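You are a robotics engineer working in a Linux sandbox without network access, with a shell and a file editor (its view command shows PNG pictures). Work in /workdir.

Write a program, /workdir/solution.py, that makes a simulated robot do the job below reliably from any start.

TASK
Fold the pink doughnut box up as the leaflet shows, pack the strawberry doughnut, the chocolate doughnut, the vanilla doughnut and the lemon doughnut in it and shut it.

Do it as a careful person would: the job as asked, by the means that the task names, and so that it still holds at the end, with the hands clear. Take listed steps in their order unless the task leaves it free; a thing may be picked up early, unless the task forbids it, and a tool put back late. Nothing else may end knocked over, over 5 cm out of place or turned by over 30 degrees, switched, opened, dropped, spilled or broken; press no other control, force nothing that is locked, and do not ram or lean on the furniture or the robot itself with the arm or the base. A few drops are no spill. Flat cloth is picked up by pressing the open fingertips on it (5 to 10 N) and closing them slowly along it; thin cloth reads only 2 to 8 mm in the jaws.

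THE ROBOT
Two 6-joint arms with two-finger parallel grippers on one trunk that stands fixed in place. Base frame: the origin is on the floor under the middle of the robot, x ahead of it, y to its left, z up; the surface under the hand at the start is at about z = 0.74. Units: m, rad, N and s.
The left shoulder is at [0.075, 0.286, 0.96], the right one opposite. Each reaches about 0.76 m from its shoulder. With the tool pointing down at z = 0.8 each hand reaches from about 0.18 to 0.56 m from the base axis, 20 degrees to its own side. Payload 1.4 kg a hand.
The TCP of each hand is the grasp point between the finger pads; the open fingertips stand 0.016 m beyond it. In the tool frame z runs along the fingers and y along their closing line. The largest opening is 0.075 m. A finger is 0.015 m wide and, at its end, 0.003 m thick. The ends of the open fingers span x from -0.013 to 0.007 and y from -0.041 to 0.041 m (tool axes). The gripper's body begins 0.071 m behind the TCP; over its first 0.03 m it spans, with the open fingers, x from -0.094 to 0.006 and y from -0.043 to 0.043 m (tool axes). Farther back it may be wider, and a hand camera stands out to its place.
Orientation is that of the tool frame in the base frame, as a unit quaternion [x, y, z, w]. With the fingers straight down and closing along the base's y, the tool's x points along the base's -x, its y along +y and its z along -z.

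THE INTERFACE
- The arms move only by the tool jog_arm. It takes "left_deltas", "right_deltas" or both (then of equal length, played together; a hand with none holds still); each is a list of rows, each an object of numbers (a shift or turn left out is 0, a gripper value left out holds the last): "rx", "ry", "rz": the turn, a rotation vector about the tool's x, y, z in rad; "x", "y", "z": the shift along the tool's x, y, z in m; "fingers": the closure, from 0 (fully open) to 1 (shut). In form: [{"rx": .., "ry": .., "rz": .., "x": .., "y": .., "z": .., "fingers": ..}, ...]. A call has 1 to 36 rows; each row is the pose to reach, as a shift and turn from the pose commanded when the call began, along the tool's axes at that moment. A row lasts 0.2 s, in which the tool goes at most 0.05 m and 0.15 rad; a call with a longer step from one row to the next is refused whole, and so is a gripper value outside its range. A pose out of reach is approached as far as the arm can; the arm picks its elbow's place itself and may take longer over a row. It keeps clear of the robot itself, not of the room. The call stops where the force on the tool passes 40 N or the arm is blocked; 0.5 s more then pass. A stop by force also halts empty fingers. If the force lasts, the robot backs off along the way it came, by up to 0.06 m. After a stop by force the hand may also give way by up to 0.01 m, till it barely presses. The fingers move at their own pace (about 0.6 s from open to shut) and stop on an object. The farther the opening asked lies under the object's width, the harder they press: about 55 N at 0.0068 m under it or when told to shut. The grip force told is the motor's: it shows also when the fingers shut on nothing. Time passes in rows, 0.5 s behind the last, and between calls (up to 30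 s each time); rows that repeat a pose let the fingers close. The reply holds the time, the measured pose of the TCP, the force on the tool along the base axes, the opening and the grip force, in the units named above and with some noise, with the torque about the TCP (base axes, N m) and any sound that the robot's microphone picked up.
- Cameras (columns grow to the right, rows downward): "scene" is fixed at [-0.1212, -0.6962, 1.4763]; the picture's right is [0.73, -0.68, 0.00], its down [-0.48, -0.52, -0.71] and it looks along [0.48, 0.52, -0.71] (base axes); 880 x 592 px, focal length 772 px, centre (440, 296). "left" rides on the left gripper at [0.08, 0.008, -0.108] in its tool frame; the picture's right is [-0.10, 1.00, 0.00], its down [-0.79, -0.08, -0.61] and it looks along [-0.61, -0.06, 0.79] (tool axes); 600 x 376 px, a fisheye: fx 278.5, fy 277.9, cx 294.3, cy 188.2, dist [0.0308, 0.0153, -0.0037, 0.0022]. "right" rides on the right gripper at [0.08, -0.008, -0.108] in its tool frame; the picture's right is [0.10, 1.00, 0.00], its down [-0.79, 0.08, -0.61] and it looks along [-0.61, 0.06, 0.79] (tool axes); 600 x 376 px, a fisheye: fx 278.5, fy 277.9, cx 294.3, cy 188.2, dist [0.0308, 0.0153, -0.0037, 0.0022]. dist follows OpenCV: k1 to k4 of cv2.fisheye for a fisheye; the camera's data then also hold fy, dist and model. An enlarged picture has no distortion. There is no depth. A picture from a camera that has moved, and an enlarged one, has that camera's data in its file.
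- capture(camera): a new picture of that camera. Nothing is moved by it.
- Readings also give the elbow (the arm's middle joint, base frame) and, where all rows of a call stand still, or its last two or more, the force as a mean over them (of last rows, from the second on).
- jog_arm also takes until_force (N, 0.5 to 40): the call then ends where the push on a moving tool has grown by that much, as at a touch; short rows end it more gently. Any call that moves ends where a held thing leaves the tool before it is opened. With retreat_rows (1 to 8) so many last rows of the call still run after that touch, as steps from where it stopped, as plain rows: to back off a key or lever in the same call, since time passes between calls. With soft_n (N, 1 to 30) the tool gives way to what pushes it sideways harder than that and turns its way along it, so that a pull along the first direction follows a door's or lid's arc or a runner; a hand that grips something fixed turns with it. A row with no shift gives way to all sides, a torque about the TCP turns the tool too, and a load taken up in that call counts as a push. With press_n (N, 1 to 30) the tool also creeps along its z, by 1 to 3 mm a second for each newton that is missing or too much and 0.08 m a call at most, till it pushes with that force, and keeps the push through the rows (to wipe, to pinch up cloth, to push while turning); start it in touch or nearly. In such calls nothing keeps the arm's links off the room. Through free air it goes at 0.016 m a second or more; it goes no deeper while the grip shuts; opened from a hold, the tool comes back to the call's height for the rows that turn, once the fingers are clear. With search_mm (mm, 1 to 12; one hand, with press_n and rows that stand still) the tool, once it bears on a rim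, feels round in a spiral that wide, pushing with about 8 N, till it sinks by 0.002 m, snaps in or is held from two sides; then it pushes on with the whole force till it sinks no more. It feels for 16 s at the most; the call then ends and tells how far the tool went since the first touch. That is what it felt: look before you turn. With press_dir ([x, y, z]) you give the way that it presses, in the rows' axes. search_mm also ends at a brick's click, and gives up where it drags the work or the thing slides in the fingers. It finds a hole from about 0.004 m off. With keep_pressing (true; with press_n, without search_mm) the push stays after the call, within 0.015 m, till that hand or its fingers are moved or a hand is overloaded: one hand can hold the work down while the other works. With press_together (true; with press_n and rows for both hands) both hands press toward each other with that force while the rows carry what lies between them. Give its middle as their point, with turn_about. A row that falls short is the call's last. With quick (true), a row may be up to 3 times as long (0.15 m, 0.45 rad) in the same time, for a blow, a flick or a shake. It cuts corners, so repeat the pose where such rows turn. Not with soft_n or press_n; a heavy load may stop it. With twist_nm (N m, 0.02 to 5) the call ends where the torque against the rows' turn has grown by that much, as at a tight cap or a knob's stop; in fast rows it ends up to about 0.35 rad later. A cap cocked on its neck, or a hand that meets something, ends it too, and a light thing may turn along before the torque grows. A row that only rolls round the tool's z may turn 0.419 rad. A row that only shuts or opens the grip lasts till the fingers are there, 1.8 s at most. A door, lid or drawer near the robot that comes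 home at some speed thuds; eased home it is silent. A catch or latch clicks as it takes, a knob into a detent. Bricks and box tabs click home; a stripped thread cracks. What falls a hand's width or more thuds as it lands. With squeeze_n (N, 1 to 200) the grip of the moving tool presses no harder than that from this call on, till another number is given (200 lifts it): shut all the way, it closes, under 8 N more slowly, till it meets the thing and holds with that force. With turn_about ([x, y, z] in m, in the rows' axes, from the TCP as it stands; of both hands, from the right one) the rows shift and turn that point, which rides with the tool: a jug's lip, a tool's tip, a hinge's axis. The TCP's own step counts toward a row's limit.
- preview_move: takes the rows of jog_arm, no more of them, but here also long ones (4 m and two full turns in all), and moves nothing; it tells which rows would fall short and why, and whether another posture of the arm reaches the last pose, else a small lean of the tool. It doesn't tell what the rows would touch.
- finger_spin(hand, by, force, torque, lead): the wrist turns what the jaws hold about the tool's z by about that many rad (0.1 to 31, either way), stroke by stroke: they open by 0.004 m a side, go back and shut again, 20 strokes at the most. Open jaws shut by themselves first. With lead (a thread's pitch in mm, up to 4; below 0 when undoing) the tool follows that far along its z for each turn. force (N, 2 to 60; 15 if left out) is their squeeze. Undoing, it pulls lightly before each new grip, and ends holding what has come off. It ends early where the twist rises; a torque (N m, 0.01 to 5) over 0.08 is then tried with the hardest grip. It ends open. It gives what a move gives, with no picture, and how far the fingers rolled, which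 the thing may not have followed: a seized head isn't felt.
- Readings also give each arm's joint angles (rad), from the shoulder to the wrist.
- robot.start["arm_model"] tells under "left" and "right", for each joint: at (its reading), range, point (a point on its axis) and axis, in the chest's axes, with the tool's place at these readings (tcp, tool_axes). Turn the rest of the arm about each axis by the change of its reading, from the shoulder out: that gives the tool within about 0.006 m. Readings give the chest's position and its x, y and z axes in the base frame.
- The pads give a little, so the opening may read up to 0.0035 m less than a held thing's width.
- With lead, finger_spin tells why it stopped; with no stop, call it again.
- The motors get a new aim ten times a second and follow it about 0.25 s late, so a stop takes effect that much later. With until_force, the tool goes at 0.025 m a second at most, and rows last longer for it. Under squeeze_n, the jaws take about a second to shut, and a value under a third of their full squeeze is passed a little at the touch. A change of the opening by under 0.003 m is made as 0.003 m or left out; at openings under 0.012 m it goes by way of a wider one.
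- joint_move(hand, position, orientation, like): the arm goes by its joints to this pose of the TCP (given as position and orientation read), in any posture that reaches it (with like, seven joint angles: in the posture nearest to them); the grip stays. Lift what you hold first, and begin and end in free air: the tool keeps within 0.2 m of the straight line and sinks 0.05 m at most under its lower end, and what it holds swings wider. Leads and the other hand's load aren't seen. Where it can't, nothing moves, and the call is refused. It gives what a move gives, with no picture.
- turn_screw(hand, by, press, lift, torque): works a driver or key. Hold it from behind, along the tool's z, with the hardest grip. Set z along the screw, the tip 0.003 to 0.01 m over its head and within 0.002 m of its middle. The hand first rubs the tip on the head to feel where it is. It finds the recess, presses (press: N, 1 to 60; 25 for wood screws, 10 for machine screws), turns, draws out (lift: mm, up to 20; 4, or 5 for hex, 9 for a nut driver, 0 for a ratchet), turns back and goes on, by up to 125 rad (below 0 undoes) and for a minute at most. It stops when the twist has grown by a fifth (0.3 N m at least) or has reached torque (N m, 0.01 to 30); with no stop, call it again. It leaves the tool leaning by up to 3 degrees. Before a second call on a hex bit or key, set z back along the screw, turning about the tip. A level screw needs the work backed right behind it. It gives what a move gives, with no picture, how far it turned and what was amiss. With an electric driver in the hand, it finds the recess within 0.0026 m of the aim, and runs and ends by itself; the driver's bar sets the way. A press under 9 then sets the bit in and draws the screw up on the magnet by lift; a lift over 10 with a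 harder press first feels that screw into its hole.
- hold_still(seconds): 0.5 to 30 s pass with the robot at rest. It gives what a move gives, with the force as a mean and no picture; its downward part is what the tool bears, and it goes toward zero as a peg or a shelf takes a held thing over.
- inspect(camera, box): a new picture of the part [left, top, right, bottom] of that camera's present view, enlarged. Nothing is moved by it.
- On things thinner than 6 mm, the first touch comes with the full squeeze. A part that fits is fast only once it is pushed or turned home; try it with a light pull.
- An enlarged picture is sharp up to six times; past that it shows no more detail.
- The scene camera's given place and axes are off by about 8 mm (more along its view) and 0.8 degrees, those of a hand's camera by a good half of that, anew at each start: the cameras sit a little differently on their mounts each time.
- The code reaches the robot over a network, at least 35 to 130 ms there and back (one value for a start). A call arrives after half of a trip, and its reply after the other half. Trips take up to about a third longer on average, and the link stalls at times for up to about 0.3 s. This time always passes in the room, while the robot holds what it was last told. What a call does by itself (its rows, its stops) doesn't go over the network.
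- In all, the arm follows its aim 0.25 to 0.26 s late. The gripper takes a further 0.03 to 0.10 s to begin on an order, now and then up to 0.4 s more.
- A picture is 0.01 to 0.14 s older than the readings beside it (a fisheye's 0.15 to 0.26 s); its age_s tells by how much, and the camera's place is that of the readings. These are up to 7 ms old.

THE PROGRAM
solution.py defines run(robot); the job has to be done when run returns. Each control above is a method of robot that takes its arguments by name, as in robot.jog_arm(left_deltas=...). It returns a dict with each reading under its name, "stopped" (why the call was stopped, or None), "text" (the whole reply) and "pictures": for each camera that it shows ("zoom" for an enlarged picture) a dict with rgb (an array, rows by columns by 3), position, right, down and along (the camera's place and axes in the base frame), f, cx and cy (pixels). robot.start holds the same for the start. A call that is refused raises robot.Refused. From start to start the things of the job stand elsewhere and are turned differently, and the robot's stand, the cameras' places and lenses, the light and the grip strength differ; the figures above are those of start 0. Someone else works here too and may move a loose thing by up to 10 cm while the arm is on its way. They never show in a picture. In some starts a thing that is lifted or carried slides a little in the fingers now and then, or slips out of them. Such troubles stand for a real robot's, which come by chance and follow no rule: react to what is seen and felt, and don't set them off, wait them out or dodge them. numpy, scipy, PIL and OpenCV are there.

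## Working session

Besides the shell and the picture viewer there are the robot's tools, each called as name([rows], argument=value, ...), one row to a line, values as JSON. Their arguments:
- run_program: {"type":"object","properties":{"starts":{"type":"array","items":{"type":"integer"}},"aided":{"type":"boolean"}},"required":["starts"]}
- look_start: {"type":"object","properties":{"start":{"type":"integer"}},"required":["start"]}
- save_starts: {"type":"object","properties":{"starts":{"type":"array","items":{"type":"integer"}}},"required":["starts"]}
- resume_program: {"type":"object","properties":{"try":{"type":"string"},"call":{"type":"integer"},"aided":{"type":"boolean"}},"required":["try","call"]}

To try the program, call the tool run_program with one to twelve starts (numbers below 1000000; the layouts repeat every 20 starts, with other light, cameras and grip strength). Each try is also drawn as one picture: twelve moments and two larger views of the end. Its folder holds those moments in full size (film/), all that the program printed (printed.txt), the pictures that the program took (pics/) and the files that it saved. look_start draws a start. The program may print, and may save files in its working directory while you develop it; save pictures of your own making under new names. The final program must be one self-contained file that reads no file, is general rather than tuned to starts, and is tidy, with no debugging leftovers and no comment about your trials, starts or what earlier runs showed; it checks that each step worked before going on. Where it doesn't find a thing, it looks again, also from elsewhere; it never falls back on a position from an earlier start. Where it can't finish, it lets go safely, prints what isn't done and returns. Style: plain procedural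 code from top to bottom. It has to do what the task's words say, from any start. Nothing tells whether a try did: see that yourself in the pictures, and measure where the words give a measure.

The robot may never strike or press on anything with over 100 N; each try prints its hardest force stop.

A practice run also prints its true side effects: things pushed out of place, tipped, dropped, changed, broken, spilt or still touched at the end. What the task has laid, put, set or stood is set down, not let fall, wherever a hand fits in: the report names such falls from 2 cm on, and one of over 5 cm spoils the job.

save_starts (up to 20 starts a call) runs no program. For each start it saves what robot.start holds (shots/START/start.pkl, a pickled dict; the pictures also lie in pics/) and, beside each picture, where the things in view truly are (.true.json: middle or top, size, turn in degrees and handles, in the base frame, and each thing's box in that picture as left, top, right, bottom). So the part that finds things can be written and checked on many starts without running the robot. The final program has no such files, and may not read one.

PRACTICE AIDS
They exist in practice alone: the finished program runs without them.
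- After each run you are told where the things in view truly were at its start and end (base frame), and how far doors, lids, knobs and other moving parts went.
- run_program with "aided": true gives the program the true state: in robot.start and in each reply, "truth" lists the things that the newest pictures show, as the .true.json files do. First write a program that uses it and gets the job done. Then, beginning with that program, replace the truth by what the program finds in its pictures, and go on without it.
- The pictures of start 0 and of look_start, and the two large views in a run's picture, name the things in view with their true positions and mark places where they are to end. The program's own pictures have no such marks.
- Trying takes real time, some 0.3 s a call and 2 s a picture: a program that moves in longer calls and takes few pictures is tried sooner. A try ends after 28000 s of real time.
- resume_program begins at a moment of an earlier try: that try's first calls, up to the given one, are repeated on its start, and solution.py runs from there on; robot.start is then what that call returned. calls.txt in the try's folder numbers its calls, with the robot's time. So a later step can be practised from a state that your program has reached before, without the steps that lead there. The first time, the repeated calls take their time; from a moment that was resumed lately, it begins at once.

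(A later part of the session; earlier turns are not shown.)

View /workdir/runs/079_start110/film.png

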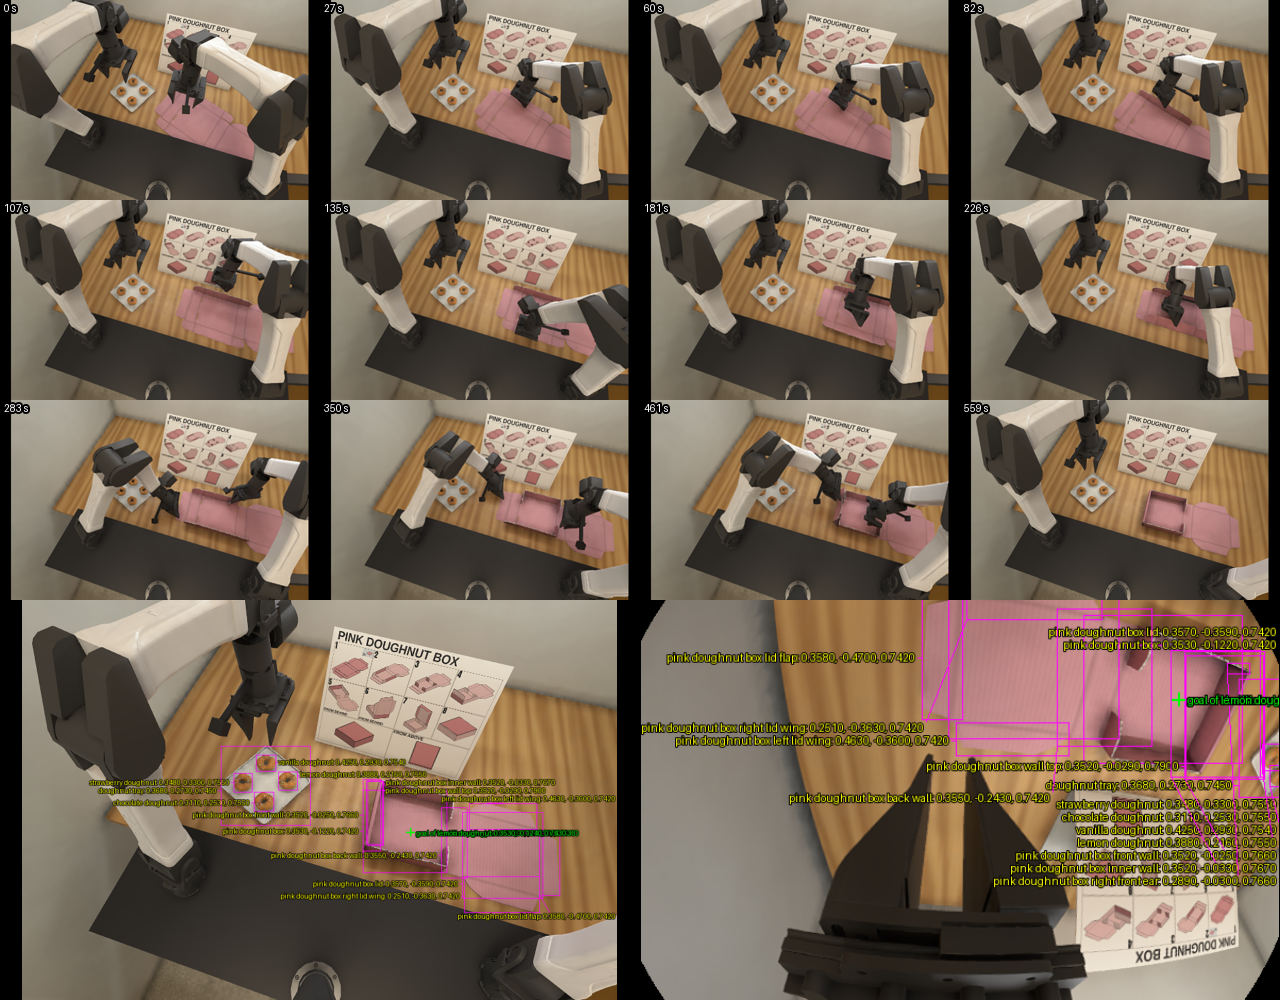

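```bash
cd /workdir && ls src && wc -l src/* && cat src/y_run.py && cat src/h_*.py
```

```text
a_kin.py
b_box.py
c_model.py
d_see.py
d_sweets.py
e_move.py
e_start.py
f_fold.py
g_ears.py
h_front.py
i_lid.py
j_pack.py
k_shut.py
y_run.py
   165 src/a_kin.py
    53 src/b_box.py
   164 src/c_model.py
   310 src/d_see.py
    76 src/d_sweets.py
   254 src/e_move.py
    78 src/e_start.py
   223 src/f_fold.py
    74 src/g_ears.py
   142 src/h_front.py
   252 src/i_lid.py
   190 src/j_pack.py
   139 src/k_shut.py
    33 src/y_run.py
  2153 total


# ---------------------------------------------------------------- the job

STEPS = (("find the blank and the tray", get_ready),
         ("fold the sides up", fold_sides),
         ("fold the ears in", fold_ears),
         ("fold and lock the front wall", fold_front),
         ("fold the back wall up", fold_back),
         ("fold the lid's wings and flap in", fold_lid_parts),
         ("stand the box ready", ready_for_packing),
         ("pack the doughnuts", pack_doughnuts),
         ("shut the lid", shut_lid))


def clear_hands(S):
    """Let go of whatever is held, and take both hands up and aside."""
    for hand in HANDS[::-1]:
        withdraw(S, hand, min(S["width"][hand] + 0.016, OPEN))
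        park(S, hand, max(lid_top(S), 0.12))


def run(robot):
    S = new_state(robot)
    for k, (words, step) in enumerate(STEPS):
        try:
            done = step(S)
        except robot.Refused as refusal:
            done = print("Refused:", refusal)
        if not done:
            print("Not done:", "; ".join(words for words, _ in STEPS[k:]))
            break
    clear_hands(S)


# ---------------------------------------------------------------- the front wall

# The left hand's way over the front wall: its inner fingertip's y and z and its opening in mm, and its lean in degrees.
SWEEP = np.array([(206, 4, 0, 40), (182, 4, 0, 40), (176, 13, 0, 40), (169, 30, 0, 40), (160, 46, 0, 40),
                  (148, 59, 0, 40), (133, 67, 10, 40), (117, 72, 22, 40), (101, 76, 35, 40), (85, 76, 47, 40),
                  (74, 72, 55, 40), (66, 65, 56, 40), (62, 55, 53, 32)], float)
# And on down, astride the wall, with the downward push in N.
CATCH = np.array([(63, 43, 46, 24, 6), (65, 31, 39, 17, 9), (68, 21, 34, 12, 12), (75, 15, 26, 10, 12)], float)
DESCENT = np.array([(76, 8, 24, 0, 13), (78, 4, 22, 0, 15), (83, 4, 16, 0, 11), (86, 4, 12.5, 0, 8)], float)


def front_pose(S, y, z, width, lean):
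    """The left hand across the front wall (in mm): it leans outward or, to leave room, toward the near side."""
    T = tool_pose((0.004, y / 1000, z / 1000), leaning(lean, (0, 1)), (-1, 0, 0), (0, 0, 0))
    corner = np.array([0.005, -np.sign(T[1, 1]) * width / 2000, TIP])
    return box_frame(S) @ T @ frame(turn((0, -1, 0), np.radians(30 * (1 - lean / 40)))) @ frame(p=-corner)


def halved(stations):
    """The stations after the first, with one more between each two."""
    steps = np.arange(0.5, len(stations) - 0.9, 0.5)
    return np.column_stack([np.interp(steps, range(len(stations)), column) for column in stations.T])


def push_down_astride(S, stations):
    for *station, down in stations:
        moved = follow(S, "left", [front_pose(S, *station)] * 2, station[2] / 1000, [-down * UP] * 2)
        ftrace(S, '%d %d' % tuple(station[:2]))  #dev
        if not moved or S["width"]["left"] > station[2] / 1000 + 0.008:
            return False
    return True


def sweep_front(S):
    """Lift the front wall by its lip, curl its inner wall over the ears, and end astride both."""
    if not travel(S, "left", front_pose(S, 206, 35, 0, 40), 0.0):
        return False
    box_may_have_moved(S, 0.002)
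    look(S, "left")
    compare(S, 'front')  #dev
    stations = halved(SWEEP)
    return (glide(S, "left", front_pose(S, *SWEEP[0]))
            and lead(S, "left", [front_pose(S, *station) for station in stations], stations[:, 2] / 1000,
                     lift=0, astray=0.022)
            and push_down_astride(S, CATCH))


def front_is_up(S):
    """Look whether the front wall stands in the left hand's jaws, or how else it lies."""
    picture, guesses = take(S, "right"), []
    box_may_have_moved(S, 0.004)
    for front, top, inner in ((2, 0, 20), (20, 5, 30), (45, 20, 50), (90.5, 30, 120)):
        for name, degrees, doubt in (("front", front, 1 if front > 90 else 12), ("top", top, 12), ("inner", inner, 8),
                                     ("near side", 84, 3), ("far side", 84, 3)):
            expect_crease(S, name, degrees, doubt)
        guesses.append((S["x"].copy(), S["P"].copy()))
    best_fit(S, "right", picture, guesses)
    compare(S, 'up? front top inner')  #dev
    return degrees_of(S, "front") > 75


def raise_front(S):
    """Sweep the front wall up, while the right hand holds the floor down, till it is seen to stand."""
    def over_floor(x, z):
        return box_frame(S) @ tool_pose((x, -0.05, z), leaning(25, (0, -1)), (0, -1, 0))

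    for _ in range(4):
        if not ((degrees_of(S, "front") > 12 or raise_edge(S, "inner", 17, 36))
                and hold_down(S, "right", over_floor(0, CARD), 0.07, 22)):
            return False
        swept = sweep_front(S)
        if not swept:
            withdraw(S, "left", OPEN, 0.08)
        withdraw(S, "right")
        travel(S, "right", over_floor(0.03, 0.08), 0.0, height=0.07)
        if swept and front_is_up(S):
            return True
        withdraw(S, "left", OPEN)
        park(S, "left", 0.14)
        front_is_up(S)
    return False


def draw_box(S, goal):
    """Slide the box by its front wall to this place and turn, and go down astride that wall."""
    start, poses = S["x"][BOX_AT:BOX_AT + 3].copy(), []
    height = 1000 * (tip_of(true_tool(S, "left"))[2] - TABLE)
    for share in np.r_[np.linspace(0, 1, 9), 1]:
        S["x"][BOX_AT:BOX_AT + 3] = start + share * (goal - start)
        poses.append(front_pose(S, 78, height, 20, 10 * (1 - share)))
    S["push"]["left"] = -3 * UP
    lead(S, "left", poses, 0.02, most=8)
    ftrace(S, 'drawn')  #dev
    return push_down_astride(S, DESCENT) and tip_of(true_tool(S, "left"))[2] < TABLE + 0.015


def press_tabs(S):
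    """Press on the front wall's top with the right hand, the left one setting the inner wall, till both tabs click."""
    def pose(y, z):
        return box_frame(S) @ tool_pose((0.062, y, z), leaning(24, (1, -1)), (-0.5, -1, 0), (-0.003, 0, TIP))

    S["clicks"] = 0
    expect_crease(S, "top", 50, 10)
    box_may_have_moved(S, 0.007)
    travel(S, "right", pose(0.03, 0.075), 0.0, height=0.07)
    for y in (0.093, 0.095, 0.091, 0.096, 0.093):
        glide(S, "right", pose(0.088, 0.075))
        box_may_have_moved(S, 0.002)
        if not look(S, "right"):
            continue
        compare(S, 'press')  #dev
        glide(S, "right", pose(y, 0.063))
        settle(S, "right", pose(y, 0.061))
        if follow(S, "right", [pose(y, 0.052)] * 8, pushes=-np.outer((3, 6, 10, 15, 20, 24, 27, 27), UP)):
            print(tip(S, 'right'), S['reply']['right_wrist_force'], end=' '); angles(S)  #dev
            for width in (0.006, 0.0125, 0.006, 0.016):
                if S["clicks"] < 2:
                    play(S, {"left": [S["aim"]["left"]] * 4}, {"left": width})
                    angles(S, width)  #dev
            if S["clicks"] >= 2:
                play(S, {"left": [S["aim"]["left"]] * 20}, {"left": 0.02})
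                angles(S, 'pressed on')  #dev
        withdraw(S, "right", distance=0.025)
        expect_crease(S, "top", 75, 8)
        expect_crease(S, "inner", 103, 8)
        if S["clicks"] >= 2:
            break
    travel(S, "right", pose(-0.05, 0.1), height=0.07)
    return S["clicks"] >= 2


def fold_front(S):
    """Raise the front wall, roll its top and inner wall in, and lock their tabs; the left hand stays on that wall."""
    goal = np.array([0.35, min(-0.12, S["tray"][:, 1].min() - 0.135), 0.0])
    if not (raise_front(S) and draw_box(S, goal) and press_tabs(S)):
        return False
    for name, degrees, doubt in (("front", 90.3, 0.2), ("top", 78, 2), ("inner", 102, 2),
                                 ("near side", 89, 0.5), ("far side", 89, 0.5)):
        expect_crease(S, name, degrees, doubt)
    return True
```

```bash
cd /workdir && sed -n 225,306p runs/079_start110/calls.txt | tr '\n' ';'; ls runs/079_start110 runs/079_start110/film
```

```text
225 451.9 s jog_arm;226 452.8 s jog_arm;227 453.6 s jog_arm;228 454.4 s jog_arm;229 455.2 s jog_arm;230 456.2 s jog_arm;231 457.6 s jog_arm;232 458.4 s jog_arm;233 459.2 s jog_arm;234 460.5 s jog_arm;235 461.9 s jog_arm;236 463.2 s jog_arm;237 464.0 s jog_arm;238 464.8 s jog_arm;239 466.1 s jog_arm;240 467.5 s jog_arm;241 468.3 s jog_arm;242 469.1 s jog_arm;243 469.9 s jog_arm;244 471.3 s jog_arm;245 472.7 s jog_arm;246 474.1 s jog_arm;247 476.5 s jog_arm;248 478.3 s jog_arm;249 479.7 s jog_arm;250 480.7 s jog_arm;251 482.2 s jog_arm;252 483.2 s jog_arm;253 485.0 s jog_arm;254 485.9 s joint_move;255 487.7 s jog_arm;256 487.8 s capture;257 490.3 s jog_arm;258 491.1 s jog_arm;259 491.9 s jog_arm;260 492.8 s jog_arm;261 493.6 s jog_arm;262 494.5 s jog_arm;263 495.4 s jog_arm;264 496.2 s jog_arm;265 497.0 s jog_arm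;266 497.9 s jog_arm;267 499.3 s jog_arm;268 500.5 s jog_arm;269 501.9 s jog_arm;270 502.8 s jog_arm;271 504.0 s jog_arm;272 505.8 s jog_arm;273 506.6 s joint_move;274 509.2 s jog_arm;275 511.1 s jog_arm;276 511.2 s capture;277 512.8 s jog_arm;278 513.8 s jog_arm;279 514.8 s jog_arm;280 516.8 s jog_arm;281 518.7 s jog_arm;282 520.3 s jog_arm;283 521.7 s jog_arm;284 526.3 s jog_arm;285 528.4 s jog_arm;286 529.2 s joint_move;287 531.4 s jog_arm;288 533.6 s jog_arm;289 534.5 s jog_arm;290 535.3 s jog_arm;291 536.3 s jog_arm;292 537.1 s joint_move;293 539.1 s jog_arm;294 540.0 s jog_arm;295 541.0 s jog_arm;296 541.8 s joint_move;297 543.8 s jog_arm;298 544.7 s jog_arm;299 545.5 s jog_arm;300 546.4 s jog_arm;301 547.4 s jog_arm;302 548.2 s joint_move;303 550.1 s jog_arm;304 553.5 s jog_arm;305 555.3 s jog_arm;306 558.8 s jog_arm;runs/079_start110:
calls.txt
film
film.png
pics
printed.txt
solution.py

runs/079_start110/film:
00_0s.png
01_27s.png
02_60s.png
03_82s.png
04_107s.png
05_135s.png
06_181s.png
07_226s.png
08_283s.png
09_350s.png
10_461s.png
11_559s.png
```

```bash
cd /workdir && cat src/i_lid.py src/e_move.py
```

```text
# ---------------------------------------------------------------- the back wall, the lid's wings and its flap

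# The right fingertips' y and z in mm: under the flap and up with the lid, down behind it, and up with the back wall.
LID_SWEEP = np.array([(-382, 2), (-348, 2), (-347, 25), (-343, 55), (-330, 95), (-305, 140), (-265, 178), (-215, 195),
                      (-195, 145), (-180, 85), (-165, 30), (-156, 6), (-144, 4)], float)
BACK_SWEEP = np.array([(-134, 4), (-130, 12), (-128, 22), (-123, 29), (-116, 33), (-107, 35), (-99, 35), (-94, 35)], float)
LID_LEAVE = np.array([(-94, 35), (-115, 32), (-160, 30), (-220, 50), (-285, 80)], float)
# Grips on a wing: the camera's side, the hand's slant, and the angle at which the inner finger meets the lid.
WING_GRIPS = ((1, 15, 125), (1, 20, 135), (1, 30, 148), (1, 42, 156), (-1, 0, 125), (-1, 12, 146), (-1, 20, 153),
              (-1, 28, 156))


def behind_box(S, y, z):
    """The shut right hand behind the box (in mm); far back it leans toward the near side as well, to spare its reach.
    Close to the box it turns its broad side up, as a ramp that keeps the lid's edge away from the wrist."""
    aside, lean = np.interp(y, (-300, -200), (0.75, 0.15)), np.interp(z, (40, 150), (47, 30))
    roll = np.interp(y, (-300, -200), (0, 0.75))
    T = tool_pose((0, y / 1000, z / 1000), leaning(lean, (-aside, -1)), (-1, aside, 0))
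    return box_frame(S) @ swing(tip_of(T), T[:3, 2], -roll) @ T


def grip_front(S):
    """Take the front wall, over which the left hand stands astride, as upright as that arm's reach allows."""
    B = box_frame(S)
    grips = [B @ tool_pose((-0.012, 0.093, 0.006 + lean / 8000), leaning(lean, (-1, 0)), (-1, 0, 0)) for lean in (0, 8, 16, 24)]
    T = next((T for T in grips if readings_for(S, "left", T)[0][2] > JOINT_LOW[2] + 0.35), grips[-1])
    for _ in range(3):
        poses = between(true_tool(S, "left"), shifted(T, 0.008 * UP), 8)
        follow(S, "left", poses, 0.026)
        settle(S, "left", poses[-1], 0.002, 2)
        if (follow(S, "left", between(poses[-1], T, 4) + [T] * 3, (0.026,) * 4 + (0.018, 0.012, 0.005),
                   pushes=-np.outer((0, 0, 0, 0, 1, 2, 3), UP)) and 0.006 < S["width"]["left"] < 0.014):
            S["held"] = (B, T)
            box_may_have_moved(S, 0.004)
            print('grip', S['width']['left'], S['reply']['left_gripper_force'], tip(S, 'left')); angles(S)  #dev
            return True
        withdraw(S, "left", 0.026, 0.02)
    return False


def tip_box(S, degrees, down):
    """With the left hand on the front wall, tip the box's rear up by these angles; below zero it is pressed down."""
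    B, T = S["held"]
    poses = [swing(apply(B, (0, 0.098, 0)), B[:3, 0], -np.radians(d)) @ T for d in degrees]
    return follow(S, "left", poses, pushes=[-down * UP] * len(poses), rest=2)


def shift_box(S, goal):
    """Slide the box, held by its front wall, to this place and turn."""
    motion, before = on_table(*goal) @ inverse(box_frame(S)), true_tool(S, "left")
    S["held"] = [motion @ F for F in S["held"]]
    poses = sliding(before, S["held"][1])
    follow(S, "left", poses, pushes=[-UP] * len(poses), rest=4)
    tip_box(S, (-1, -2), 10)
    note_box_moved(S, true_tool(S, "left") @ inverse(before))


def about_lid_crease(S, radius, directions):
    """Points (y, z) of the box at this distance from the lid's crease, in directions that rise from the back."""
    crease = apply(panel_frames(crease_angles(S))["back"], PANELS["lid"]["point"])[1:]
    return crease + radius * np.c_[-np.cos(np.radians(directions)), np.sin(np.radians(directions))]


def lid_direction(S):
    return degrees_of(S, "back") + degrees_of(S, "lid")


def raise_back(S):
    """Get the right hand under the lid and the back wall, tipping the box if that lies flat, and push the wall up."""
    way, tilts = LID_SWEEP, np.array([0, 0, 2, 4, 6, 8]) * (degrees_of(S, "back") < 12)
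    if lid_direction(S) > 25:
        under = lid_direction(S) - 12
        way = 1000 * np.r_[about_lid_crease(S, 0.225, [under]),
                           about_lid_crease(S, 0.16, np.linspace(under, max(under, 70), 4))]
        way = np.r_[way, LID_SWEEP[-4:]]
    if not travel(S, "right", behind_box(S, way[0, 0], max(way[0, 1], 35)), 0.0, height=lid_top(S) + 0.04):
        return False
    box_may_have_moved(S, 0.003)
    fit_box(S, "right", take(S, "right"), 8)
    compare(S, 'behind')  #dev
    tip_box(S, tilts, 12)
    angles(S, 'tipped', ('front', 'back', 'lid', 'flap'))  #dev
    glide(S, "right", behind_box(S, *way[0]), rest=0)
    follow(S, "right", [behind_box(S, *station) for station in halved(way)], rest=0)
    angles(S, 'under', ('front', 'back', 'lid', 'flap')); print(tip(S, 'right'))  #dev
    lead(S, "right", [behind_box(S, *station) for station in BACK_SWEEP[:3]], 0.0, most=6)
    tip_box(S, np.r_[tilts[-2:0:-1], -3], 20)
    angles(S, 'level', ('front', 'back', 'lid', 'flap')); print(tip(S, 'right'))  #dev
    lead(S, "right", [behind_box(S, *station) for station in BACK_SWEEP[[3, 4, 5, 6, 7, 7]]], 0.0, most=11)
    wait(S, CREASE_TIME)
    angles(S, 'up', ('front', 'back', 'lid', 'flap')); print(tip(S, 'right'), S['push']['right']); snap(S, (0, -0.15, 0.03), 0.22)  #dev
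    follow(S, "right", [behind_box(S, *station) for station in halved(LID_LEAVE)])
    tip_box(S, [-2], 10)
    angles(S, 'rest', ('front', 'back', 'lid', 'flap'))  #dev
    expect_crease(S, "back", 42, 8)
    expect_crease(S, "lid", 32, 8)
    return True


def lid_top(S):
    """How high over the table the fingertips pass clear of the lid and its flap."""
    F = panel_frames(crease_angles(S))
    return max(apply(F[name], (0, y, 0))[2] for name, y in (("lid", -0.327), ("flap", -0.366))) + 0.025


def view_lid(S, *panels):
    """Look at the raised lid from above the box."""
    for name, doubt in (("back", 8), ("lid", 8), ("flap", 4)):
        expect_crease(S, name, degrees_of(S, name), doubt)
    aside = 0.06 * ("far wing" in panels) - 0.04 * ("near wing" in panels)
    for x, y in ((-0.05, -0.08), (-0.08, -0.12), (-0.02, -0.06)):
        T = box_frame(S) @ tool_pose((x + aside, y, lid_top(S)), -UP, (-1, 0, 0))
        travel(S, "right", T, 0.04, height=lid_top(S))
        box_may_have_moved(S, 0.003)
        seen = look(S, "right", "lid", *panels)
        compare(S, 'lid back ' + ' '.join(panels))  #dev
        if seen:
            return True
    return False


def supposing(S, place=None, lean=0.0):
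    """The estimate with the box at another place, or the lid leaning more; where that lies flat, the back wall gives."""
    other = {**S, "x": S["x"].copy()}
    if place is not None:
        other["x"][BOX_AT:BOX_AT + 3] = place
    lid = degrees_of(S, "lid") + lean
    other["x"][CREASE_AT + CREASES.index("lid")] = np.radians(max(lid, 0.0))
    other["x"][CREASE_AT + CREASES.index("back")] += np.radians(min(lid, 0.0))
    return other


def lid_grip(S, name, side, slant, degrees):
    """Jaws on the faces of a wing or of the flap, from above; side is as for an ear, slant leans the hand's top."""
    F, a = crease_frame(S, name, degrees), np.radians(slant)
    if name == "flap":
        return F @ tool_pose((0.013, 0.01, 0), (-np.cos(a), np.sin(a), 0), (0, -1, 0), (-0.003, 0, TIP))
    up = 1 if name == "near wing" else -1
    return F @ tool_pose((0.03, up * 0.058, 0), (-np.sin(a), -up * np.cos(a), 0), (side, 0, 0), (-0.003, 0, TIP))


def roll_poses(S, name, side, slant, lean, turns):
    """The grips along a roll, in whose first part the lid's lean changes by so much."""
    shares = np.minimum(1.5 * (turns - turns[0]) / (turns[-1] - turns[0]), 1)
    return [lid_grip(supposing(S, lean=share * lean), name, side, slant, d) for share, d in zip(shares, turns)]


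def plan_roll(S, name):
    """The way to turn a wing or the flap farthest: the box's place, the grip, the lid's lean and the angles."""
    now, (x, y, yaw), plans = degrees_of(S, name), S["x"][BOX_AT:BOX_AT + 3], []
    places = [(x, y, yaw), (0.345, y, 0.0), (0.345, y, -0.17), (0.33, y, -0.3)]
    if name != "far wing":
        places += [(0.37, y, 0.17), (0.37, y, -0.17)]
    grips, leans = WING_GRIPS, (0, 15, -15, -30)
    if name == "flap":
        grips, leans = ((1, 15, 142), (1, 22, 128)), (-degrees_of(S, "lid") - 9,)
    for (moves, place), (side, slant, most), lean in product(enumerate(places), grips, leans):
        there = supposing(S, place)
        left = box_frame(there) @ inverse(box_frame(S)) @ true_tool(S, "left")

        def fit(T):
            return at_ease(S, "right", T) and arms_apart(left, T)

        starts = [d for d in now + np.arange(0, 31, 6) if fit(lid_grip(there, name, side, slant, d))]
        if starts and starts[0] + 20 < most:
            turns = np.linspace(starts[0], most, 16)
            fits = [fit(T) for T in roll_poses(there, name, side, slant, lean, turns)]
            count = (fits + [False]).index(False)
            last = turns[count - 1]
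            worth = last if name == "flap" or last > 148 else 0.8 * min(last, 108) + 0.2 * last
            worth -= 0.3 * (starts[0] - now) + 4 * bool(moves) + 10 * abs(place[2]) + 2 * bool(lean)
            plans.append((worth, place, (name, side, slant, lean, turns), count))
    return max(plans, key=lambda plan: plan[0])[1:] if plans else None


def roll_lid_part(S, name):
    """Take a wing or the flap by its faces, turn it far inward, let its crease set, and let go."""
    plan = plan_roll(S, name)
    if plan is None:
        return False
    place, roll, count = plan
    side, slant, _, turns = roll[1:]
    print(name, np.round(place, 3).tolist(), roll[1:4], turns[0], turns[count - 1])  #dev
    if np.abs(place - S["x"][BOX_AT:BOX_AT + 3]).max() > 0.002:
        shift_box(S, place)
        view_lid(S)
    now = degrees_of(S, name)
    width = 0.04 + 0.0004 * (turns[0] - now)

    def open_grip(depth):
        T = lid_grip(S, name, side, slant, turns[0])
        middle = tip_of(lid_grip(S, name, side, slant, (now + turns[0]) / 2))
        return shifted(T, middle - tip_of(T) + depth * T[:3, 2])

    if not travel(S, "right", open_grip(-0.055), width, height=lid_top(S)):
        return False
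    box_may_have_moved(S, 0.002)
    fit_box(S, "right", take(S, "right"), 8)
    compare(S, name + ' lid')  #dev
    poses = roll_poses(S, *roll)[:count]
    if (glide(S, "right", open_grip(-0.035), rest=0) and glide(S, "right", open_grip(0), rest=1)
            and follow(S, "right", between(open_grip(0), poses[0], 4), np.linspace(width, PINCH, 5)[1:], rest=2)
            and S["width"]["right"] > 0.0012):
        trace(S, 'gripped', name)  #dev
        rest = kept(turns[count - 1] - 4)
        if follow(S, "right", poses):
            wait(S, CREASE_TIME)
            S["rolled"] = turns[count - 1]
            trace(S, 'rolled', name); take(S, 'right')  #dev
            follow(S, "right", poses[min(np.searchsorted(turns, rest), count - 1):][::-1], rest=0)
        expect_crease(S, name, max(now, rest), 8)
    T = true_tool(S, "right")
    follow(S, "right", [T] * 2 + [T @ frame(p=(0, 0, -d)) for d in (0.01, 0.025, 0.045, 0.06)], (0.015, 0.036), rest=0)
    return True


def fold_back(S):
    return grip_front(S) and stand_back(S)


def stand_back(S):
    """Push the back wall up till it is seen to stay well up."""
    for _ in range(3):
        if raise_back(S) and view_lid(S, "back") and degrees_of(S, "back") > 30:
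            return True
    return False


def fold_lid_parts(S):
    """Fold both wings square to the lid and the flap nearly so, while the left hand holds the front wall."""
    for name, degrees in (("far wing", 84), ("near wing", 84), ("flap", 70)):
        S["rolled"] = 0
        for _ in range(5):
            if not roll_lid_part(S, name):
                return False
            if view_lid(S, name) and degrees_of(S, name) >= (min(degrees, 72) if S["rolled"] >= 148 else degrees):
                break
        else:
            return False
    return True


def ready_for_packing(S):
    """Set the box square, bring its back wall up again, and let go of it."""
    shift_box(S, (0.355, S["x"][BOX_AT + 1], 0.0))
    view_lid(S)
    if degrees_of(S, "back") < 34 and not stand_back(S):
        return False
    withdraw(S, "left", np.array([0.012, 0.02, 0.024, 0.024, 0.024]), 0.08)
    return True


# ---------------------------------------------------------------- moving

OPEN, PINCH = 0.075, 0.001


def tool_pose(point, fingers, front, spot=(0.0, 0.0, TIP)):
    """The tool frame with this spot of it at the point, its z along `fingers` and its x toward `front`."""
    z = unit(fingers)
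    y = unit(np.cross(z, front))
    R = np.column_stack([np.cross(y, z), y, z])
    return frame(R, np.asarray(point) - R @ spot)


def body_gap(S, hand, T):
    """How much more room than it needs a hand at this frame has to its upper arm, its arm's foot and the stand."""
    aimed, joints, _ = arm_chain(hand, readings_for(S, hand, T)[0])
    points = apply(aimed, [(0.08, 0, -0.108), *product((-0.094, 0.006), (-0.043, 0.043), (-0.071, -0.1))])
    camera = np.arange(len(points)) == 0
    return np.min([distance_to_link(points, joints[1], joints[2]) - 0.092,
                   distance_to_link(points, joints[0] - 0.1 * UP, joints[0]) - 0.092 - 0.023 * camera,
                   np.linalg.norm(np.maximum(points[:, ::2] - STAND_CORNER, 0), axis=1) - 0.03 - 0.02 * camera])


def at_ease(S, hand, T):
    """Whether the arm reaches a frame with room to spare."""
    return readings_for(S, hand, T)[1] > 0.06 and body_gap(S, hand, T) > 0


def friction(load):
    """How far the aim has to lead each joint to move it."""
    return np.array([4, 5, 5, 12, 13, 10]) / 1000 + np.array([0, 1.8, 2.6, 2, 0, 0]) * np.abs(load) / 1000


def aims_for(S, hand, poses, pushes=None):
    """The joint aims that lead the soft arm along these true frames, with these pushes."""
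    bias, scale = S["drag"][hand]
    way, before, aims = S["way"][hand], true_joints(S, hand), []
    for k, T in enumerate(poses):
        q = links_for(S, hand, T)
        way = np.clip(way + (q - before) / 0.003, -1, 1)
        before = q
        S["push"][hand] = np.zeros(3) if pushes is None else pushes[k]
        torques = push_torques(hand, q, S["push"][hand])
        load = weight_torques(hand, q) - torques
        aims.append(q - joint_errors(arm_errors(S, hand), load, 0.01 * way) + bias
                    + 0.9 * way * scale * friction(load) + torques / STIFFNESS)
    S["way"][hand] = way
    return aims


def fits_a_row(hand, a, b):
    v = untwist(inverse(forward(hand, a)) @ forward(hand, b))
    return np.linalg.norm(v[:3]) < 0.044 and np.linalg.norm(v[3:]) < 0.14


def short_steps(S, aims):
    """The rows of joint aims, with more between them where a step is too long: (number of the row, aims)."""
    steps, last = [], {hand: S["aim"][hand] for hand in aims}
    for k in range(max(len(rows) for rows in aims.values())):
        goal = {hand: np.clip(rows[min(k, len(rows) - 1)], JOINT_LOW, JOINT_HIGH) for hand, rows in aims.items()}
        for parts in range(1, 100):
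            lines = {hand: np.linspace(last[hand], goal[hand], parts + 1) for hand in aims}
            if all(fits_a_row(hand, a, b) for hand, line in lines.items() for a, b in zip(line, line[1:])):
                break
        steps += [(k, {hand: lines[hand][i + 1] for hand in aims}) for i in range(parts)]
        last = goal
    return steps


def jog(S, steps, widths, **options):
    """One call of jog_arm with these steps."""
    deltas = {}
    for hand in steps[0][1]:
        back = inverse(forward(hand, S["aim"][hand]))
        rows = deltas[hand + "_deltas"] = []
        for k, goal in steps:
            rows.append(dict(zip(("x", "y", "z", "rx", "ry", "rz"), untwist(back @ forward(hand, goal[hand])).tolist())))
            if hand in widths:
                S["aimed width"][hand] = widths[hand][min(k, len(widths[hand]) - 1)]
                rows[-1]["fingers"] = float(np.clip(1 - S["aimed width"][hand] / OPEN, 0, 1))
        S["aim"][hand] = steps[-1][1][hand]
    reply = S["robot"].jog_arm(**deltas, **options)
    note_readings(S, reply)
    S["clicks"] += str(reply.get("heard")).count("click")
    return reply


def play(S, aims, widths=None, **options):
    """Send joint aims and openings row by row; goes on after a grip on card has lost its touch, but after no other stop."""
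    widths = {hand: np.ravel(values) for hand, values in (widths or {}).items()}
    steps = short_steps(S, aims)
    while steps:
        reply = jog(S, steps[:36], widths, **options)
        if not reply["stopped"] and "out of reach" not in reply["text"]:
            steps = steps[36:]
            continue
        wanted, lost = dict(S["aim"]), HANDS if reply["stopped"] else list(steps[0][1])
        S["astray"].update(lost)
        S["aim"].update({hand: S["q"][hand].copy() for hand in lost})
        slip = re.search(r"row (\d+).*left the tool", str(reply["stopped"]))
        if not slip or S["carrying"]:
            for hand in lost:
                S["way"][hand], S["push"][hand] = np.zeros(6), np.zeros(3)
            return False
        steps = steps[min(int(slip[1]), len(steps)) - 1:]
        rest = short_steps(S, {hand: [goal.get(hand, wanted[hand]) for _, goal in steps] for hand in HANDS})
        steps = [(steps[k][0], goal) for k, goal in rest]
    return True


def wait(S, seconds):
    note_readings(S, S["robot"].hold_still(seconds=seconds))


def between(A, B, count):
    """Frames from A, left out, to B; the fingertip goes straight."""
    spin = untwist(inverse(A) @ B)[3:]
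    a, b = tip_of(A), tip_of(B)
    poses = []
    for share in np.arange(1, count + 1) / count:
        R = A[:3, :3] @ cv2.Rodrigues(spin * share)[0]
        poses.append(frame(R, a + share * (b - a) - TIP * R[:, 2]))
    return poses


def follow(S, hand, poses, width=None, pushes=None, rest=1, **options):
    aims = aims_for(S, hand, poses, pushes)
    return play(S, {hand: aims + aims[-1:] * rest}, None if width is None else {hand: width}, **options)


def lead(S, hand, poses, widths, most=16, lift=16, astray=np.inf):
    """Go from frame to frame against unknown forces: after each, the push grows by what the soft arm gave way.
    The push stays under `most`, and upward under `lift`; the move is given up once the hand is so far astray."""
    push = S["push"][hand][:3]
    for T, width in zip(poses, np.broadcast_to(widths, len(poses))):
        if not follow(S, hand, [T], width, [push], rest=0):
            return False
        miss = tip_of(T) - tip_of(true_tool(S, hand))
        if lift == 0: strace(S, T, push)  #dev
        if np.linalg.norm(miss) > astray:
            return False
        J = np.array([push_torques(hand, S["q"][hand], e) for e in np.eye(3)])
        push = push + 0.6 * np.linalg.solve(J / STIFFNESS @ J.T + 0.0007 * np.eye(3), miss)
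        push = np.minimum(push * min(1.0, most / (np.linalg.norm(push) + 1e-9)), (most, most, lift))
    return True


def glide(S, hand, T, width=None, speed=0.08, rest=2):
    """Go straight to a true frame."""
    now = true_tool(S, hand)
    v = untwist(inverse(now) @ T)
    count = int(max(np.linalg.norm(v[:3]) / (0.2 * speed), np.linalg.norm(v[3:]) / 0.1)) + 1
    return follow(S, hand, between(now, T, count), width, rest=rest)


def arc(hand, A, B):
    """Frames from A, left out, to B, on the way that the joints take evenly."""
    a, b = joints_for(hand, A), joints_for(hand, B)
    v = untwist(inverse(A) @ B)
    count = int(max(np.linalg.norm(v[:3]) / 0.035, np.linalg.norm(v[3:]) / 0.12, np.abs(b - a).max() / 0.12)) + 1
    return [forward(hand, a + (b - a) * (k + 1) / count) for k in range(count)]


def raised(T, height):
    """The frame lifted till its fingertips are this high over the table."""
    return shifted(T, max(0.0, TABLE + height - tip_of(T)[2]) * UP)


def way_across(S, hand, A, B, height):
    """Frames from A, left out, to B, at least so high; where the hand would brush the robot it swings farther out."""
    ways = []
    for x in (0.0, 0.31, 0.35, 0.39):
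        stations = [A] + [shifted(T, (x - tip_of(T)[0], 0, 0)) for T in (A, B) if tip_of(T)[0] < x] + [B]
        poses = [raised(F, height) for a, b in zip(stations, stations[1:]) for F in arc(hand, a, b)]
        ways.append((min(body_gap(S, hand, F) for F in poses), poses))
        if ways[-1][0] > min(0.0, body_gap(S, hand, A), body_gap(S, hand, B)) - 0.003:
            break
    return max(ways, key=lambda way: way[0])[1]


def travel(S, hand, T, width=None, height=0.09):
    """Go up to this height, across, and down to a true frame; tells whether the hand got there."""
    for _ in range(2):
        if hand in S["astray"]:
            withdraw(S, hand)
        now = true_tool(S, hand)
        up, over = raised(now, height), raised(T, height)
        rise, fall = (int(np.linalg.norm(B[:3, 3] - A[:3, 3]) / 0.025 + 0.9) for A, B in ((now, up), (over, T)))
        poses = between(now, up, rise) + way_across(S, hand, up, over, height) + between(over, T, fall + 1)
        widths = width if width is None or not rise else [S["aimed width"][hand]] * rise + [width]
        if follow(S, hand, poses, widths, rest=2) and np.linalg.norm(tip_of(true_tool(S, hand)) - tip_of(T)) < 0.02:
            learn_friction(S, hand)
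            return True
        print('travel missed by', 1000 * (tip_of(true_tool(S, hand)) - tip_of(T)), S['reply']['text'][:200])  #dev
        S["astray"].add(hand)
    return False


def learn_friction(S, hand):
    """Fit the friction to how far the joints lag behind their aims after a free move."""
    q, way = S["q"][hand], S["way"][hand]
    bias, scale = S["drag"][hand]
    size = friction(weight_torques(hand, q))
    miss = (S["aim"][hand] - q - bias - way * scale * size) * (np.abs(way) > 0.99)
    S["drag"][hand] = np.array([bias + 0.15 * miss, np.clip(scale + 0.15 * miss * way / size, 0.4, 2.0)])


def settle(S, hand, T, within=0.0012, tries=3):
    """Correct the aim, in free air, till the fingertip is where this frame has it."""
    for _ in range(tries):
        if np.linalg.norm(tip_of(true_tool(S, hand)) - tip_of(T)) < within:
            return True
        q, lead = S["q"][hand], S["aim"][hand] - S["q"][hand]
        miss = links_for(S, hand, T) - true_joints(S, hand)
        bias, scale = S["drag"][hand]
        way = np.sign(miss)
        needed = bias + 0.9 * way * scale * friction(weight_torques(hand, q))
        aim = q + miss + way * np.maximum(way * lead, way * needed)
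        moves = np.abs(miss) > 0.0015
        S["way"][hand] = np.where(moves, way, S["way"][hand])
        play(S, {hand: [np.where(moves, aim, S["aim"][hand])] * 2})
    return False


def find_aim(S, hand):
    """After a stop, in free air: make the arm's aim a known one again."""
    reply = S["reply"]
    try:
        note_readings(S, S["robot"].joint_move(hand=hand, position=list(reply[hand + "_position"]),
                                               orientation=list(reply[hand + "_orientation"]),
                                               like=list(reply[hand + "_joint angles"])))
        S["aim"][hand] = backward(hand, tool_read(reply, hand))[0]
    except S["robot"].Refused:
        step = np.array([0.02, -0.06, -0.05, 0.04, 0.04, 0.04])
        for _ in range(2):
            home, lags = S["aim"][hand].copy(), []
            for aim in (home + step, home):
                play(S, {hand: [aim] * 3})
                lags.append(S["q"][hand] - aim)
            S["aim"][hand] = home + np.mean(lags, axis=0) + S["drag"][hand][0]
    S["way"][hand] = np.zeros(6)
    S["astray"].discard(hand)


def withdraw(S, hand, width=None, distance=0.06):
    """Ease off, draw the fingers back along themselves, and find the aim again if a stop lost it."""
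    T = true_tool(S, hand)
    back = unit(UP - T[:3, 2])
    poses = [T] + [shifted(T, share * distance * back) for share in (0.05, 0.2, 0.5, 1.0)]
    follow(S, hand, poses, width, pushes=[0.4 * S["push"][hand]] + [np.zeros(3)] * 4)
    if hand in S["astray"]:
        find_aim(S, hand)
```

```bash
cd /workdir && cat src/f_fold.py src/e_start.py; cat dev/full.py dev/res.sh mk.sh
```

```text
# ---------------------------------------------------------------- folding a panel that lies on the table
# A crease keeps only a part of the angle at which it is held for some seconds, so each fold goes well past its mark.

CREASE_TIME, CREASE_TORQUE = 5.0, 0.22


def kept(degrees):
    """The angle to which a crease springs back from this one."""
    return max(0.0, 0.68 * (degrees - 17))


def panel_length(name):
    """How far the middle of a panel's free edge lies from its crease."""
    return {"side": 0.0474, "inner": 0.0449, "flap": 0.0392}[name.split()[-1]]


def straddle_pose(H, side, inner, width, tilt, height=CARD / 2):
    """Jaws across the crease of frame H, the inner pad's tip so far out from it, the hand's top tilted inward."""
    R = folded(tilt)[:3, :3]
    return H @ tool_pose((inner, 0, height) + R[:, 0] * width / 2, -R[:, 2], (0, side, 0))


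def straddle_push(H, down, inward, arm=0.0, lift=0.0):
    """A push down at `arm` inward of the fingertips' middle, one inward, and a torque that folds."""
    return np.r_[-down * UP - inward * H[:3, 0], -(arm * down + lift) * H[:3, 1]]


def about_crease(H, T, degrees):
    return H @ folded(degrees) @ inverse(H) @ T


def present_side(S, H):
    """Which way along the crease the right hand's camera stands."""
    return 1 if true_tool(S, "right")[:3, 0] @ H[:3, 1] > 0 else -1


def best_side(S, H):
    """Which way along the crease the hand's camera has to stand for the arm to be at ease."""
    def ease(side):
        poses = [straddle_pose(H, side, 0, 0.05, tilt) for tilt in (0, 20, 35)]
        room = min(min(readings_for(S, "right", T)[1], 0.3 + 10 * body_gap(S, "right", T)) for T in poses)
        return min(room, 0.3) + 0.05 * (side == present_side(S, H))
    return max((1, -1), key=ease)


def widest_turn(S, H, T, most, push):
    """How far, up to `most`, the right hand can turn about the crease while it pushes."""
    for degrees in np.arange(most, 20, -2):
        q, room = readings_for(S, "right", about_crease(H, T, degrees))
        if room > 0.04 and room_at(q + push_torques("right", q, push) / STIFFNESS) > 0.03:
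            return degrees
    return 20.0


def hover_at(S, name):
    """Bring the right hand over a crease and look at it from there."""
    for _ in range(3):
        H = crease_frame(S, name)
        there = travel(S, "right", straddle_pose(H, best_side(S, H), -0.02, 0.07, 0, 0.065), 0.07, height=0.065)
        box_may_have_moved(S, 0.003)
        seen = look(S, "right")
        compare(S, 'hover')  #dev
        if not seen:
            look(S, "scene")
        elif there and np.linalg.norm(crease_frame(S, name)[:3, 3] - H[:3, 3]) < 0.015:
            return True
    return False


def land(S, T, width):
    """Set the right hand's fingertips down lightly."""
    return (glide(S, "right", shifted(T, 0.012 * UP), width)
            and follow(S, "right", between(true_tool(S, "right"), T, 2) + [T], pushes=[0 * UP, 0 * UP, -5 * UP]))


def bite(S, name, most):
    """Press one fingertip into the crease, close the other on the panel's edge, and turn both about the crease.
    Tells whether the arm could press there."""
    H, angle = crease_frame(S, name), degrees_of(S, name)
    side, flat = present_side(S, H), angle < 6
    H = H @ frame(p=(0, 0.02 * side * (name == "inner"), 0))
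    edge = apply(folded(angle), (panel_length(name), 0, -CARD / 2))[0]
    inner, tilt, share = (0.001, -3.6, 0.7) if flat else (-0.001, -2.0, 1.0)
    width = edge - inner
    if not (land(S, straddle_pose(H, side, inner - 0.008, width + 0.012, 0.85 * tilt), width + 0.012)
            and follow(S, "right", [straddle_pose(H, side, inner - 0.002, width, tilt)] * 3,
                       (width + 0.006, width), pushes=[-5 * UP] * 3, rest=0)):
        withdraw(S, "right")
        return False
    middle = tip_of(inverse(H) @ true_tool(S, "right"))[0]
    H = H @ frame(p=(middle + S["width"]["right"] / 2 - edge - 0.001, 0, 0))
    T = straddle_pose(H, side, inner, width, tilt)
    pressing = [straddle_push(H, down, inward, share * width / 2) for down, inward in ((12, 0), (24, 3), (28, 6))]
    pressed = follow(S, "right", [T] * 6, [width] * 4 + [width - 0.004], pushes=pressing + pressing[-1:] * 3, rest=0)
    if pressed:
        trace(S, 'shut', name)  #dev
        turns = np.linspace(0, widest_turn(S, H, T, most, -20 * UP), 7)[1:]
        pushes = [straddle_push(H, 28 - d / 5, 6 - d / 8, width / 2 * np.cos(np.radians(d)), CREASE_TORQUE) for d in turns]
        if follow(S, "right", [about_crease(H, T, d) for d in turns], pushes=pushes, rest=0):
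            trace(S, 'turned %.0f' % turns[-1], name)  #dev
            wait(S, CREASE_TIME - 1)
            trace(S, 'held', name)  #dev
        expect_crease(S, name, kept(angle + turns[-1]), 10)
    withdraw(S, "right", width + np.array([-0.004, -0.004, 0.003, 0.009, 0.015]))
    return pressed


def raise_edge(S, name, degrees, most=44):
    """Bite till the panel stays at least so far up; gives up on a near side that lies too close to the robot."""
    for _ in range(7):
        if not hover_at(S, name):
            return False
        if degrees_of(S, name) >= degrees:
            return True
        if name == "near side" and S["x"][BOX_AT] < 0.345:
            return False
        if not bite(S, name, most) and name == "near side":
            return False
    return False


def clamp(S, name):
    """Close the jaws on the faces of a panel that stands part way up, well clear of its crease."""
    H, angle = crease_frame(S, name), degrees_of(S, name)
    side, tilt = present_side(S, H), -np.clip(54 - angle, 0, 18)
    poses, widths = [], []
    for degrees, play in [(angle, 0.009)] + [(d, 0.0) for d in np.linspace(angle, 90 + tilt, 4)]:
        inner, edge = apply(folded(degrees), [(0.02, 0, CARD / 2), (panel_length(name), 0, -CARD / 2)])
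        widths.append((edge - inner) @ folded(tilt)[:3, 0] + 2 * play)
        poses.append(straddle_pose(H, side, inner[0] - play, widths[-1], tilt, inner[2]))
    done = (glide(S, "right", poses[0] @ frame(p=(0, 0, -0.03)), widths[0], rest=0) and glide(S, "right", poses[0])
            and follow(S, "right", poses[1:], widths[1:-1] + [0.0], rest=4))
    trace(S, 'clamped', name)  #dev
    return done and 0.0012 < S["width"]["right"] < 0.005


def note_held_box(S, name):
    """The upright panel lies between the jaws: move the estimate of the box there."""
    H = crease_frame(S, name)
    T = inverse(H) @ true_tool(S, "right")
    tip = tip_of(T)
    S["x"][BOX_AT:BOX_AT + 2] += (tip[0] - tip[2] * T[0, 2] / T[2, 2]) * H[:2, 0]
    box_may_have_moved(S, 0.003)


def sliding(T, end):
    """Frames that lead slowly from T to the end."""
    v = untwist(inverse(T) @ end)
    return between(T, end, int(max(np.linalg.norm(v[:3]) / 0.012, np.linalg.norm(v[3:]) / 0.04)) + 2)


def note_box_moved(S, motion):
    B = motion @ box_frame(S)
    S["x"][BOX_AT:BOX_AT + 3] = B[0, 3], B[1, 3], np.arctan2(B[1, 0], B[0, 0])
    box_may_have_moved(S, 0.004)


def tilt_at(S, H):
    """How far the right hand's top leans inward over the crease of frame H."""
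    return np.degrees(np.arcsin(true_tool(S, "right")[:3, 2] @ H[:3, 0]))


def drag_box(S, name, goal):
    """Slide the box, held by a side, to this place and turn; the hand leans inward, away from what stands around."""
    H, T = crease_frame(S, name), true_tool(S, "right")
    follow(S, "right", [about_crease(H, T, d) for d in np.linspace(0, 10 - tilt_at(S, H), 6)[1:]], pushes=[-3 * UP] * 5)
    T = true_tool(S, "right")
    poses = sliding(T, on_table(*goal) @ inverse(box_frame(S)) @ T)
    if follow(S, "right", poses, pushes=[-3 * UP] * len(poses), rest=2):
        lead(S, "right", poses[-1:] * 4, 0.0, most=6)
    note_box_moved(S, true_tool(S, "right") @ inverse(T))


def overfold_side(S, name):
    """Turn the held side far inward, let its crease set, and bring it back upright."""
    H = crease_frame(S, name)
    held = inverse(H) @ true_tool(S, "right")
    T = straddle_pose(H, np.sign(held[1, 0]), -CARD / 2, CARD, 0, np.clip(tip_of(held)[2], 0.017, 0.025))
    push = straddle_push(H, 3, 0, lift=CREASE_TORQUE)
    turns = np.linspace(tilt_at(S, H), widest_turn(S, H, T, 53, push), 11)
    if follow(S, "right", [about_crease(H, T, d) for d in turns], pushes=[push] * 11):
        trace(S, 'over %.0f' % turns[-1], name)  #dev
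        wait(S, CREASE_TIME + 2)
    expect_crease(S, name, kept(88 + tilt_at(S, H)), 6)
    follow(S, "right", [about_crease(H, T, d) for d in np.linspace(0.9 * tilt_at(S, H), -4, 9)])


def fold_side(S, name, goal):
    """Fold a side up, and use it as the handle by which the box is brought to the goal."""
    for attempt in range(6):
        if not raise_edge(S, name, 33):
            return False
        stands = degrees_of(S, name) > 76 - 1.5 * attempt
        if stands and np.linalg.norm(S["x"][BOX_AT:BOX_AT + 2] - goal[:2]) < 0.012 + 0.002 * attempt:
            return True
        if clamp(S, name):
            note_held_box(S, name)
            drag_box(S, name, goal)
            if not stands:
                overfold_side(S, name)
            note_held_box(S, name)
            follow(S, "right", [true_tool(S, "right")] * 2, (0.01, 0.02), rest=0)
            withdraw(S, "right")
        else:
            expect_crease(S, name, degrees_of(S, name) + 5, 10)
            withdraw(S, "right", 0.05)
    return False


def fold_sides(S):
    """Fold both sides up, and bring the blank square before the robot and clear of the tray.
    A blank that lies near is first pushed off by its far side, turned a little to spare what stands behind it."""
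    y = min(-0.18, S["tray"][:, 1].min() - 0.234)
    for attempt in range(4):
        x = S["x"][BOX_AT]
        plan = [("far side", (0.37 + 0.008 * attempt, y, -0.08)), ("near side", (0.362, y, -0.02))]
        if x >= 0.358 + 0.012 * attempt:
            plan = [(name, (min(x, 0.37), y, 0.0)) for name in ("near side", "far side")]
        if all(fold_side(S, name, goal) for name, goal in plan):
            return True
    return False


# ---------------------------------------------------------------- getting to know the place

def find_blank(S):
    """Find the flat blank with any camera, then tie the other cameras to it."""
    pictures = S["robot"].start["pictures"]
    for first in ("right", "scene", "left"):
        x, P = S["x"].copy(), S["P"].copy()
        for k, (value, doubt) in enumerate(zip(search_box(S, first, pictures[first], 0.22, 0.8), (0.02, 0.02, 0.08))):
            expect(S, BOX_AT + k, value, doubt)
        if share_found(fit_box(S, first, pictures[first], 28), least=150) > 0.7:
            for camera in [camera for camera in pictures if camera != first]:
                look(S, camera, picture=pictures[camera], reach=40)
            return True
        S["x"], S["P"] = x, P
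    return False


def park(S, hand, height=0.2):
    """Put a hand aside, high over its own part of the table."""
    point = (0.34, 0.24, TABLE + 0.24) if hand == "left" else (0.34, -0.44, TABLE + 0.27)
    return travel(S, hand, tool_pose(point, -UP, (-1, 0, 0)), height=height)


def view_pose(S, hand, point):
    """A frame from which the hand's camera looks down on a point of the table, or None."""
    for lean, ahead in product((0, 15, 30, 42), (-0.035, 0.0, 0.035, -0.08)):
        fingers = leaning(lean, (0, ARM_BASE[hand][1] - point[1] + 1e-6))
        T = tool_pose((point[0] + ahead, point[1], TABLE + 0.17), fingers, (-1, 0, 0))
        if at_ease(S, hand, T):
            return T
    return None


def look_down(S, hand, point, height=0.17):
    """Bring the open hand over a point of the table and take a picture; None if it can't get there."""
    T = view_pose(S, hand, point)
    return take(S, hand) if T is not None and travel(S, hand, T, OPEN, height) else None


def find_tray(S):
    """Note the tray's corners, from the start's pictures or else from above."""
    for camera in ("left", "scene"):
        S["tray"] = see_tray(S, camera, S["robot"].start["pictures"][camera])
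        if S["tray"] is not None:
            return True
    for point in ((0.35, 0.15), (0.45, 0.2), (0.33, 0.3), (0.42, 0.05)):
        picture = look_down(S, "left", point)
        S["tray"] = picture and see_tray(S, "left", picture)
        if S["tray"] is not None:
            return True
    return False


def calibrate_arm(S, hand, middle):
    """Learn an arm's errors from pictures of the blank, taken in various postures around a point of the table."""
    s = 1 if hand == "left" else -1
    views = (((0, 60, 140), 20, (0, 1), (-1, 0)), ((-30, 60, 100), 30, (-1, 1), (0, 1)),
             ((20, 40, 90), 30, (0.3, 1), (0.7, 1)), ((-40, 40, 85), 25, (-1, 0.5), (-1, -0.2)))
    measured = set()
    for k, ((x, y, z), lean, toward, front) in enumerate(views):
        T = tool_pose(np.r_[middle, TABLE] + np.array([x, s * y, z]) / 1000,
                      leaning(lean, (toward[0], s * toward[1])), (front[0], s * front[1], 0))
        width = OPEN if k < 2 or (k == 2 and OPEN not in measured) else 0.0
        if at_ease(S, hand, T) and travel(S, hand, T, width):
            look(S, hand, reach=28)
            if width not in measured and fit_fingertips(S, hand):
                measured.add(width)
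            compare(S, 'cal %s %d %s' % (hand, k, measured))  #dev


def get_ready(S):
    """Find the blank and the tray, and learn the right arm's errors."""
    if not (find_blank(S) and find_tray(S) and park(S, "left")):
        return False
    calibrate_arm(S, "right", np.clip(S["x"][BOX_AT:BOX_AT + 2], (0.33, -0.32), (0.42, -0.12)))
    return True
def run(robot):
    drive(robot)
#!/bin/sh
# res.sh RUN K [LAST]: build a program that resumes at checkpoint K of RUN; prints the call
cd /workdir; printf "def run(robot):\n    drive(robot, '$1/S$2.pkl', last=${3:-99})\n" > dev/res.py; ./mk.sh dev/res.py
python3 -c "import pickle; print('call', pickle.load(open('runs/$1/S$2.pkl','rb'))['calls'])"
#!/bin/sh
cd /workdir; cat src/[a-y]_*.py dev/dbg.py "$@" > solution.py; python3 -c "import solution"
```

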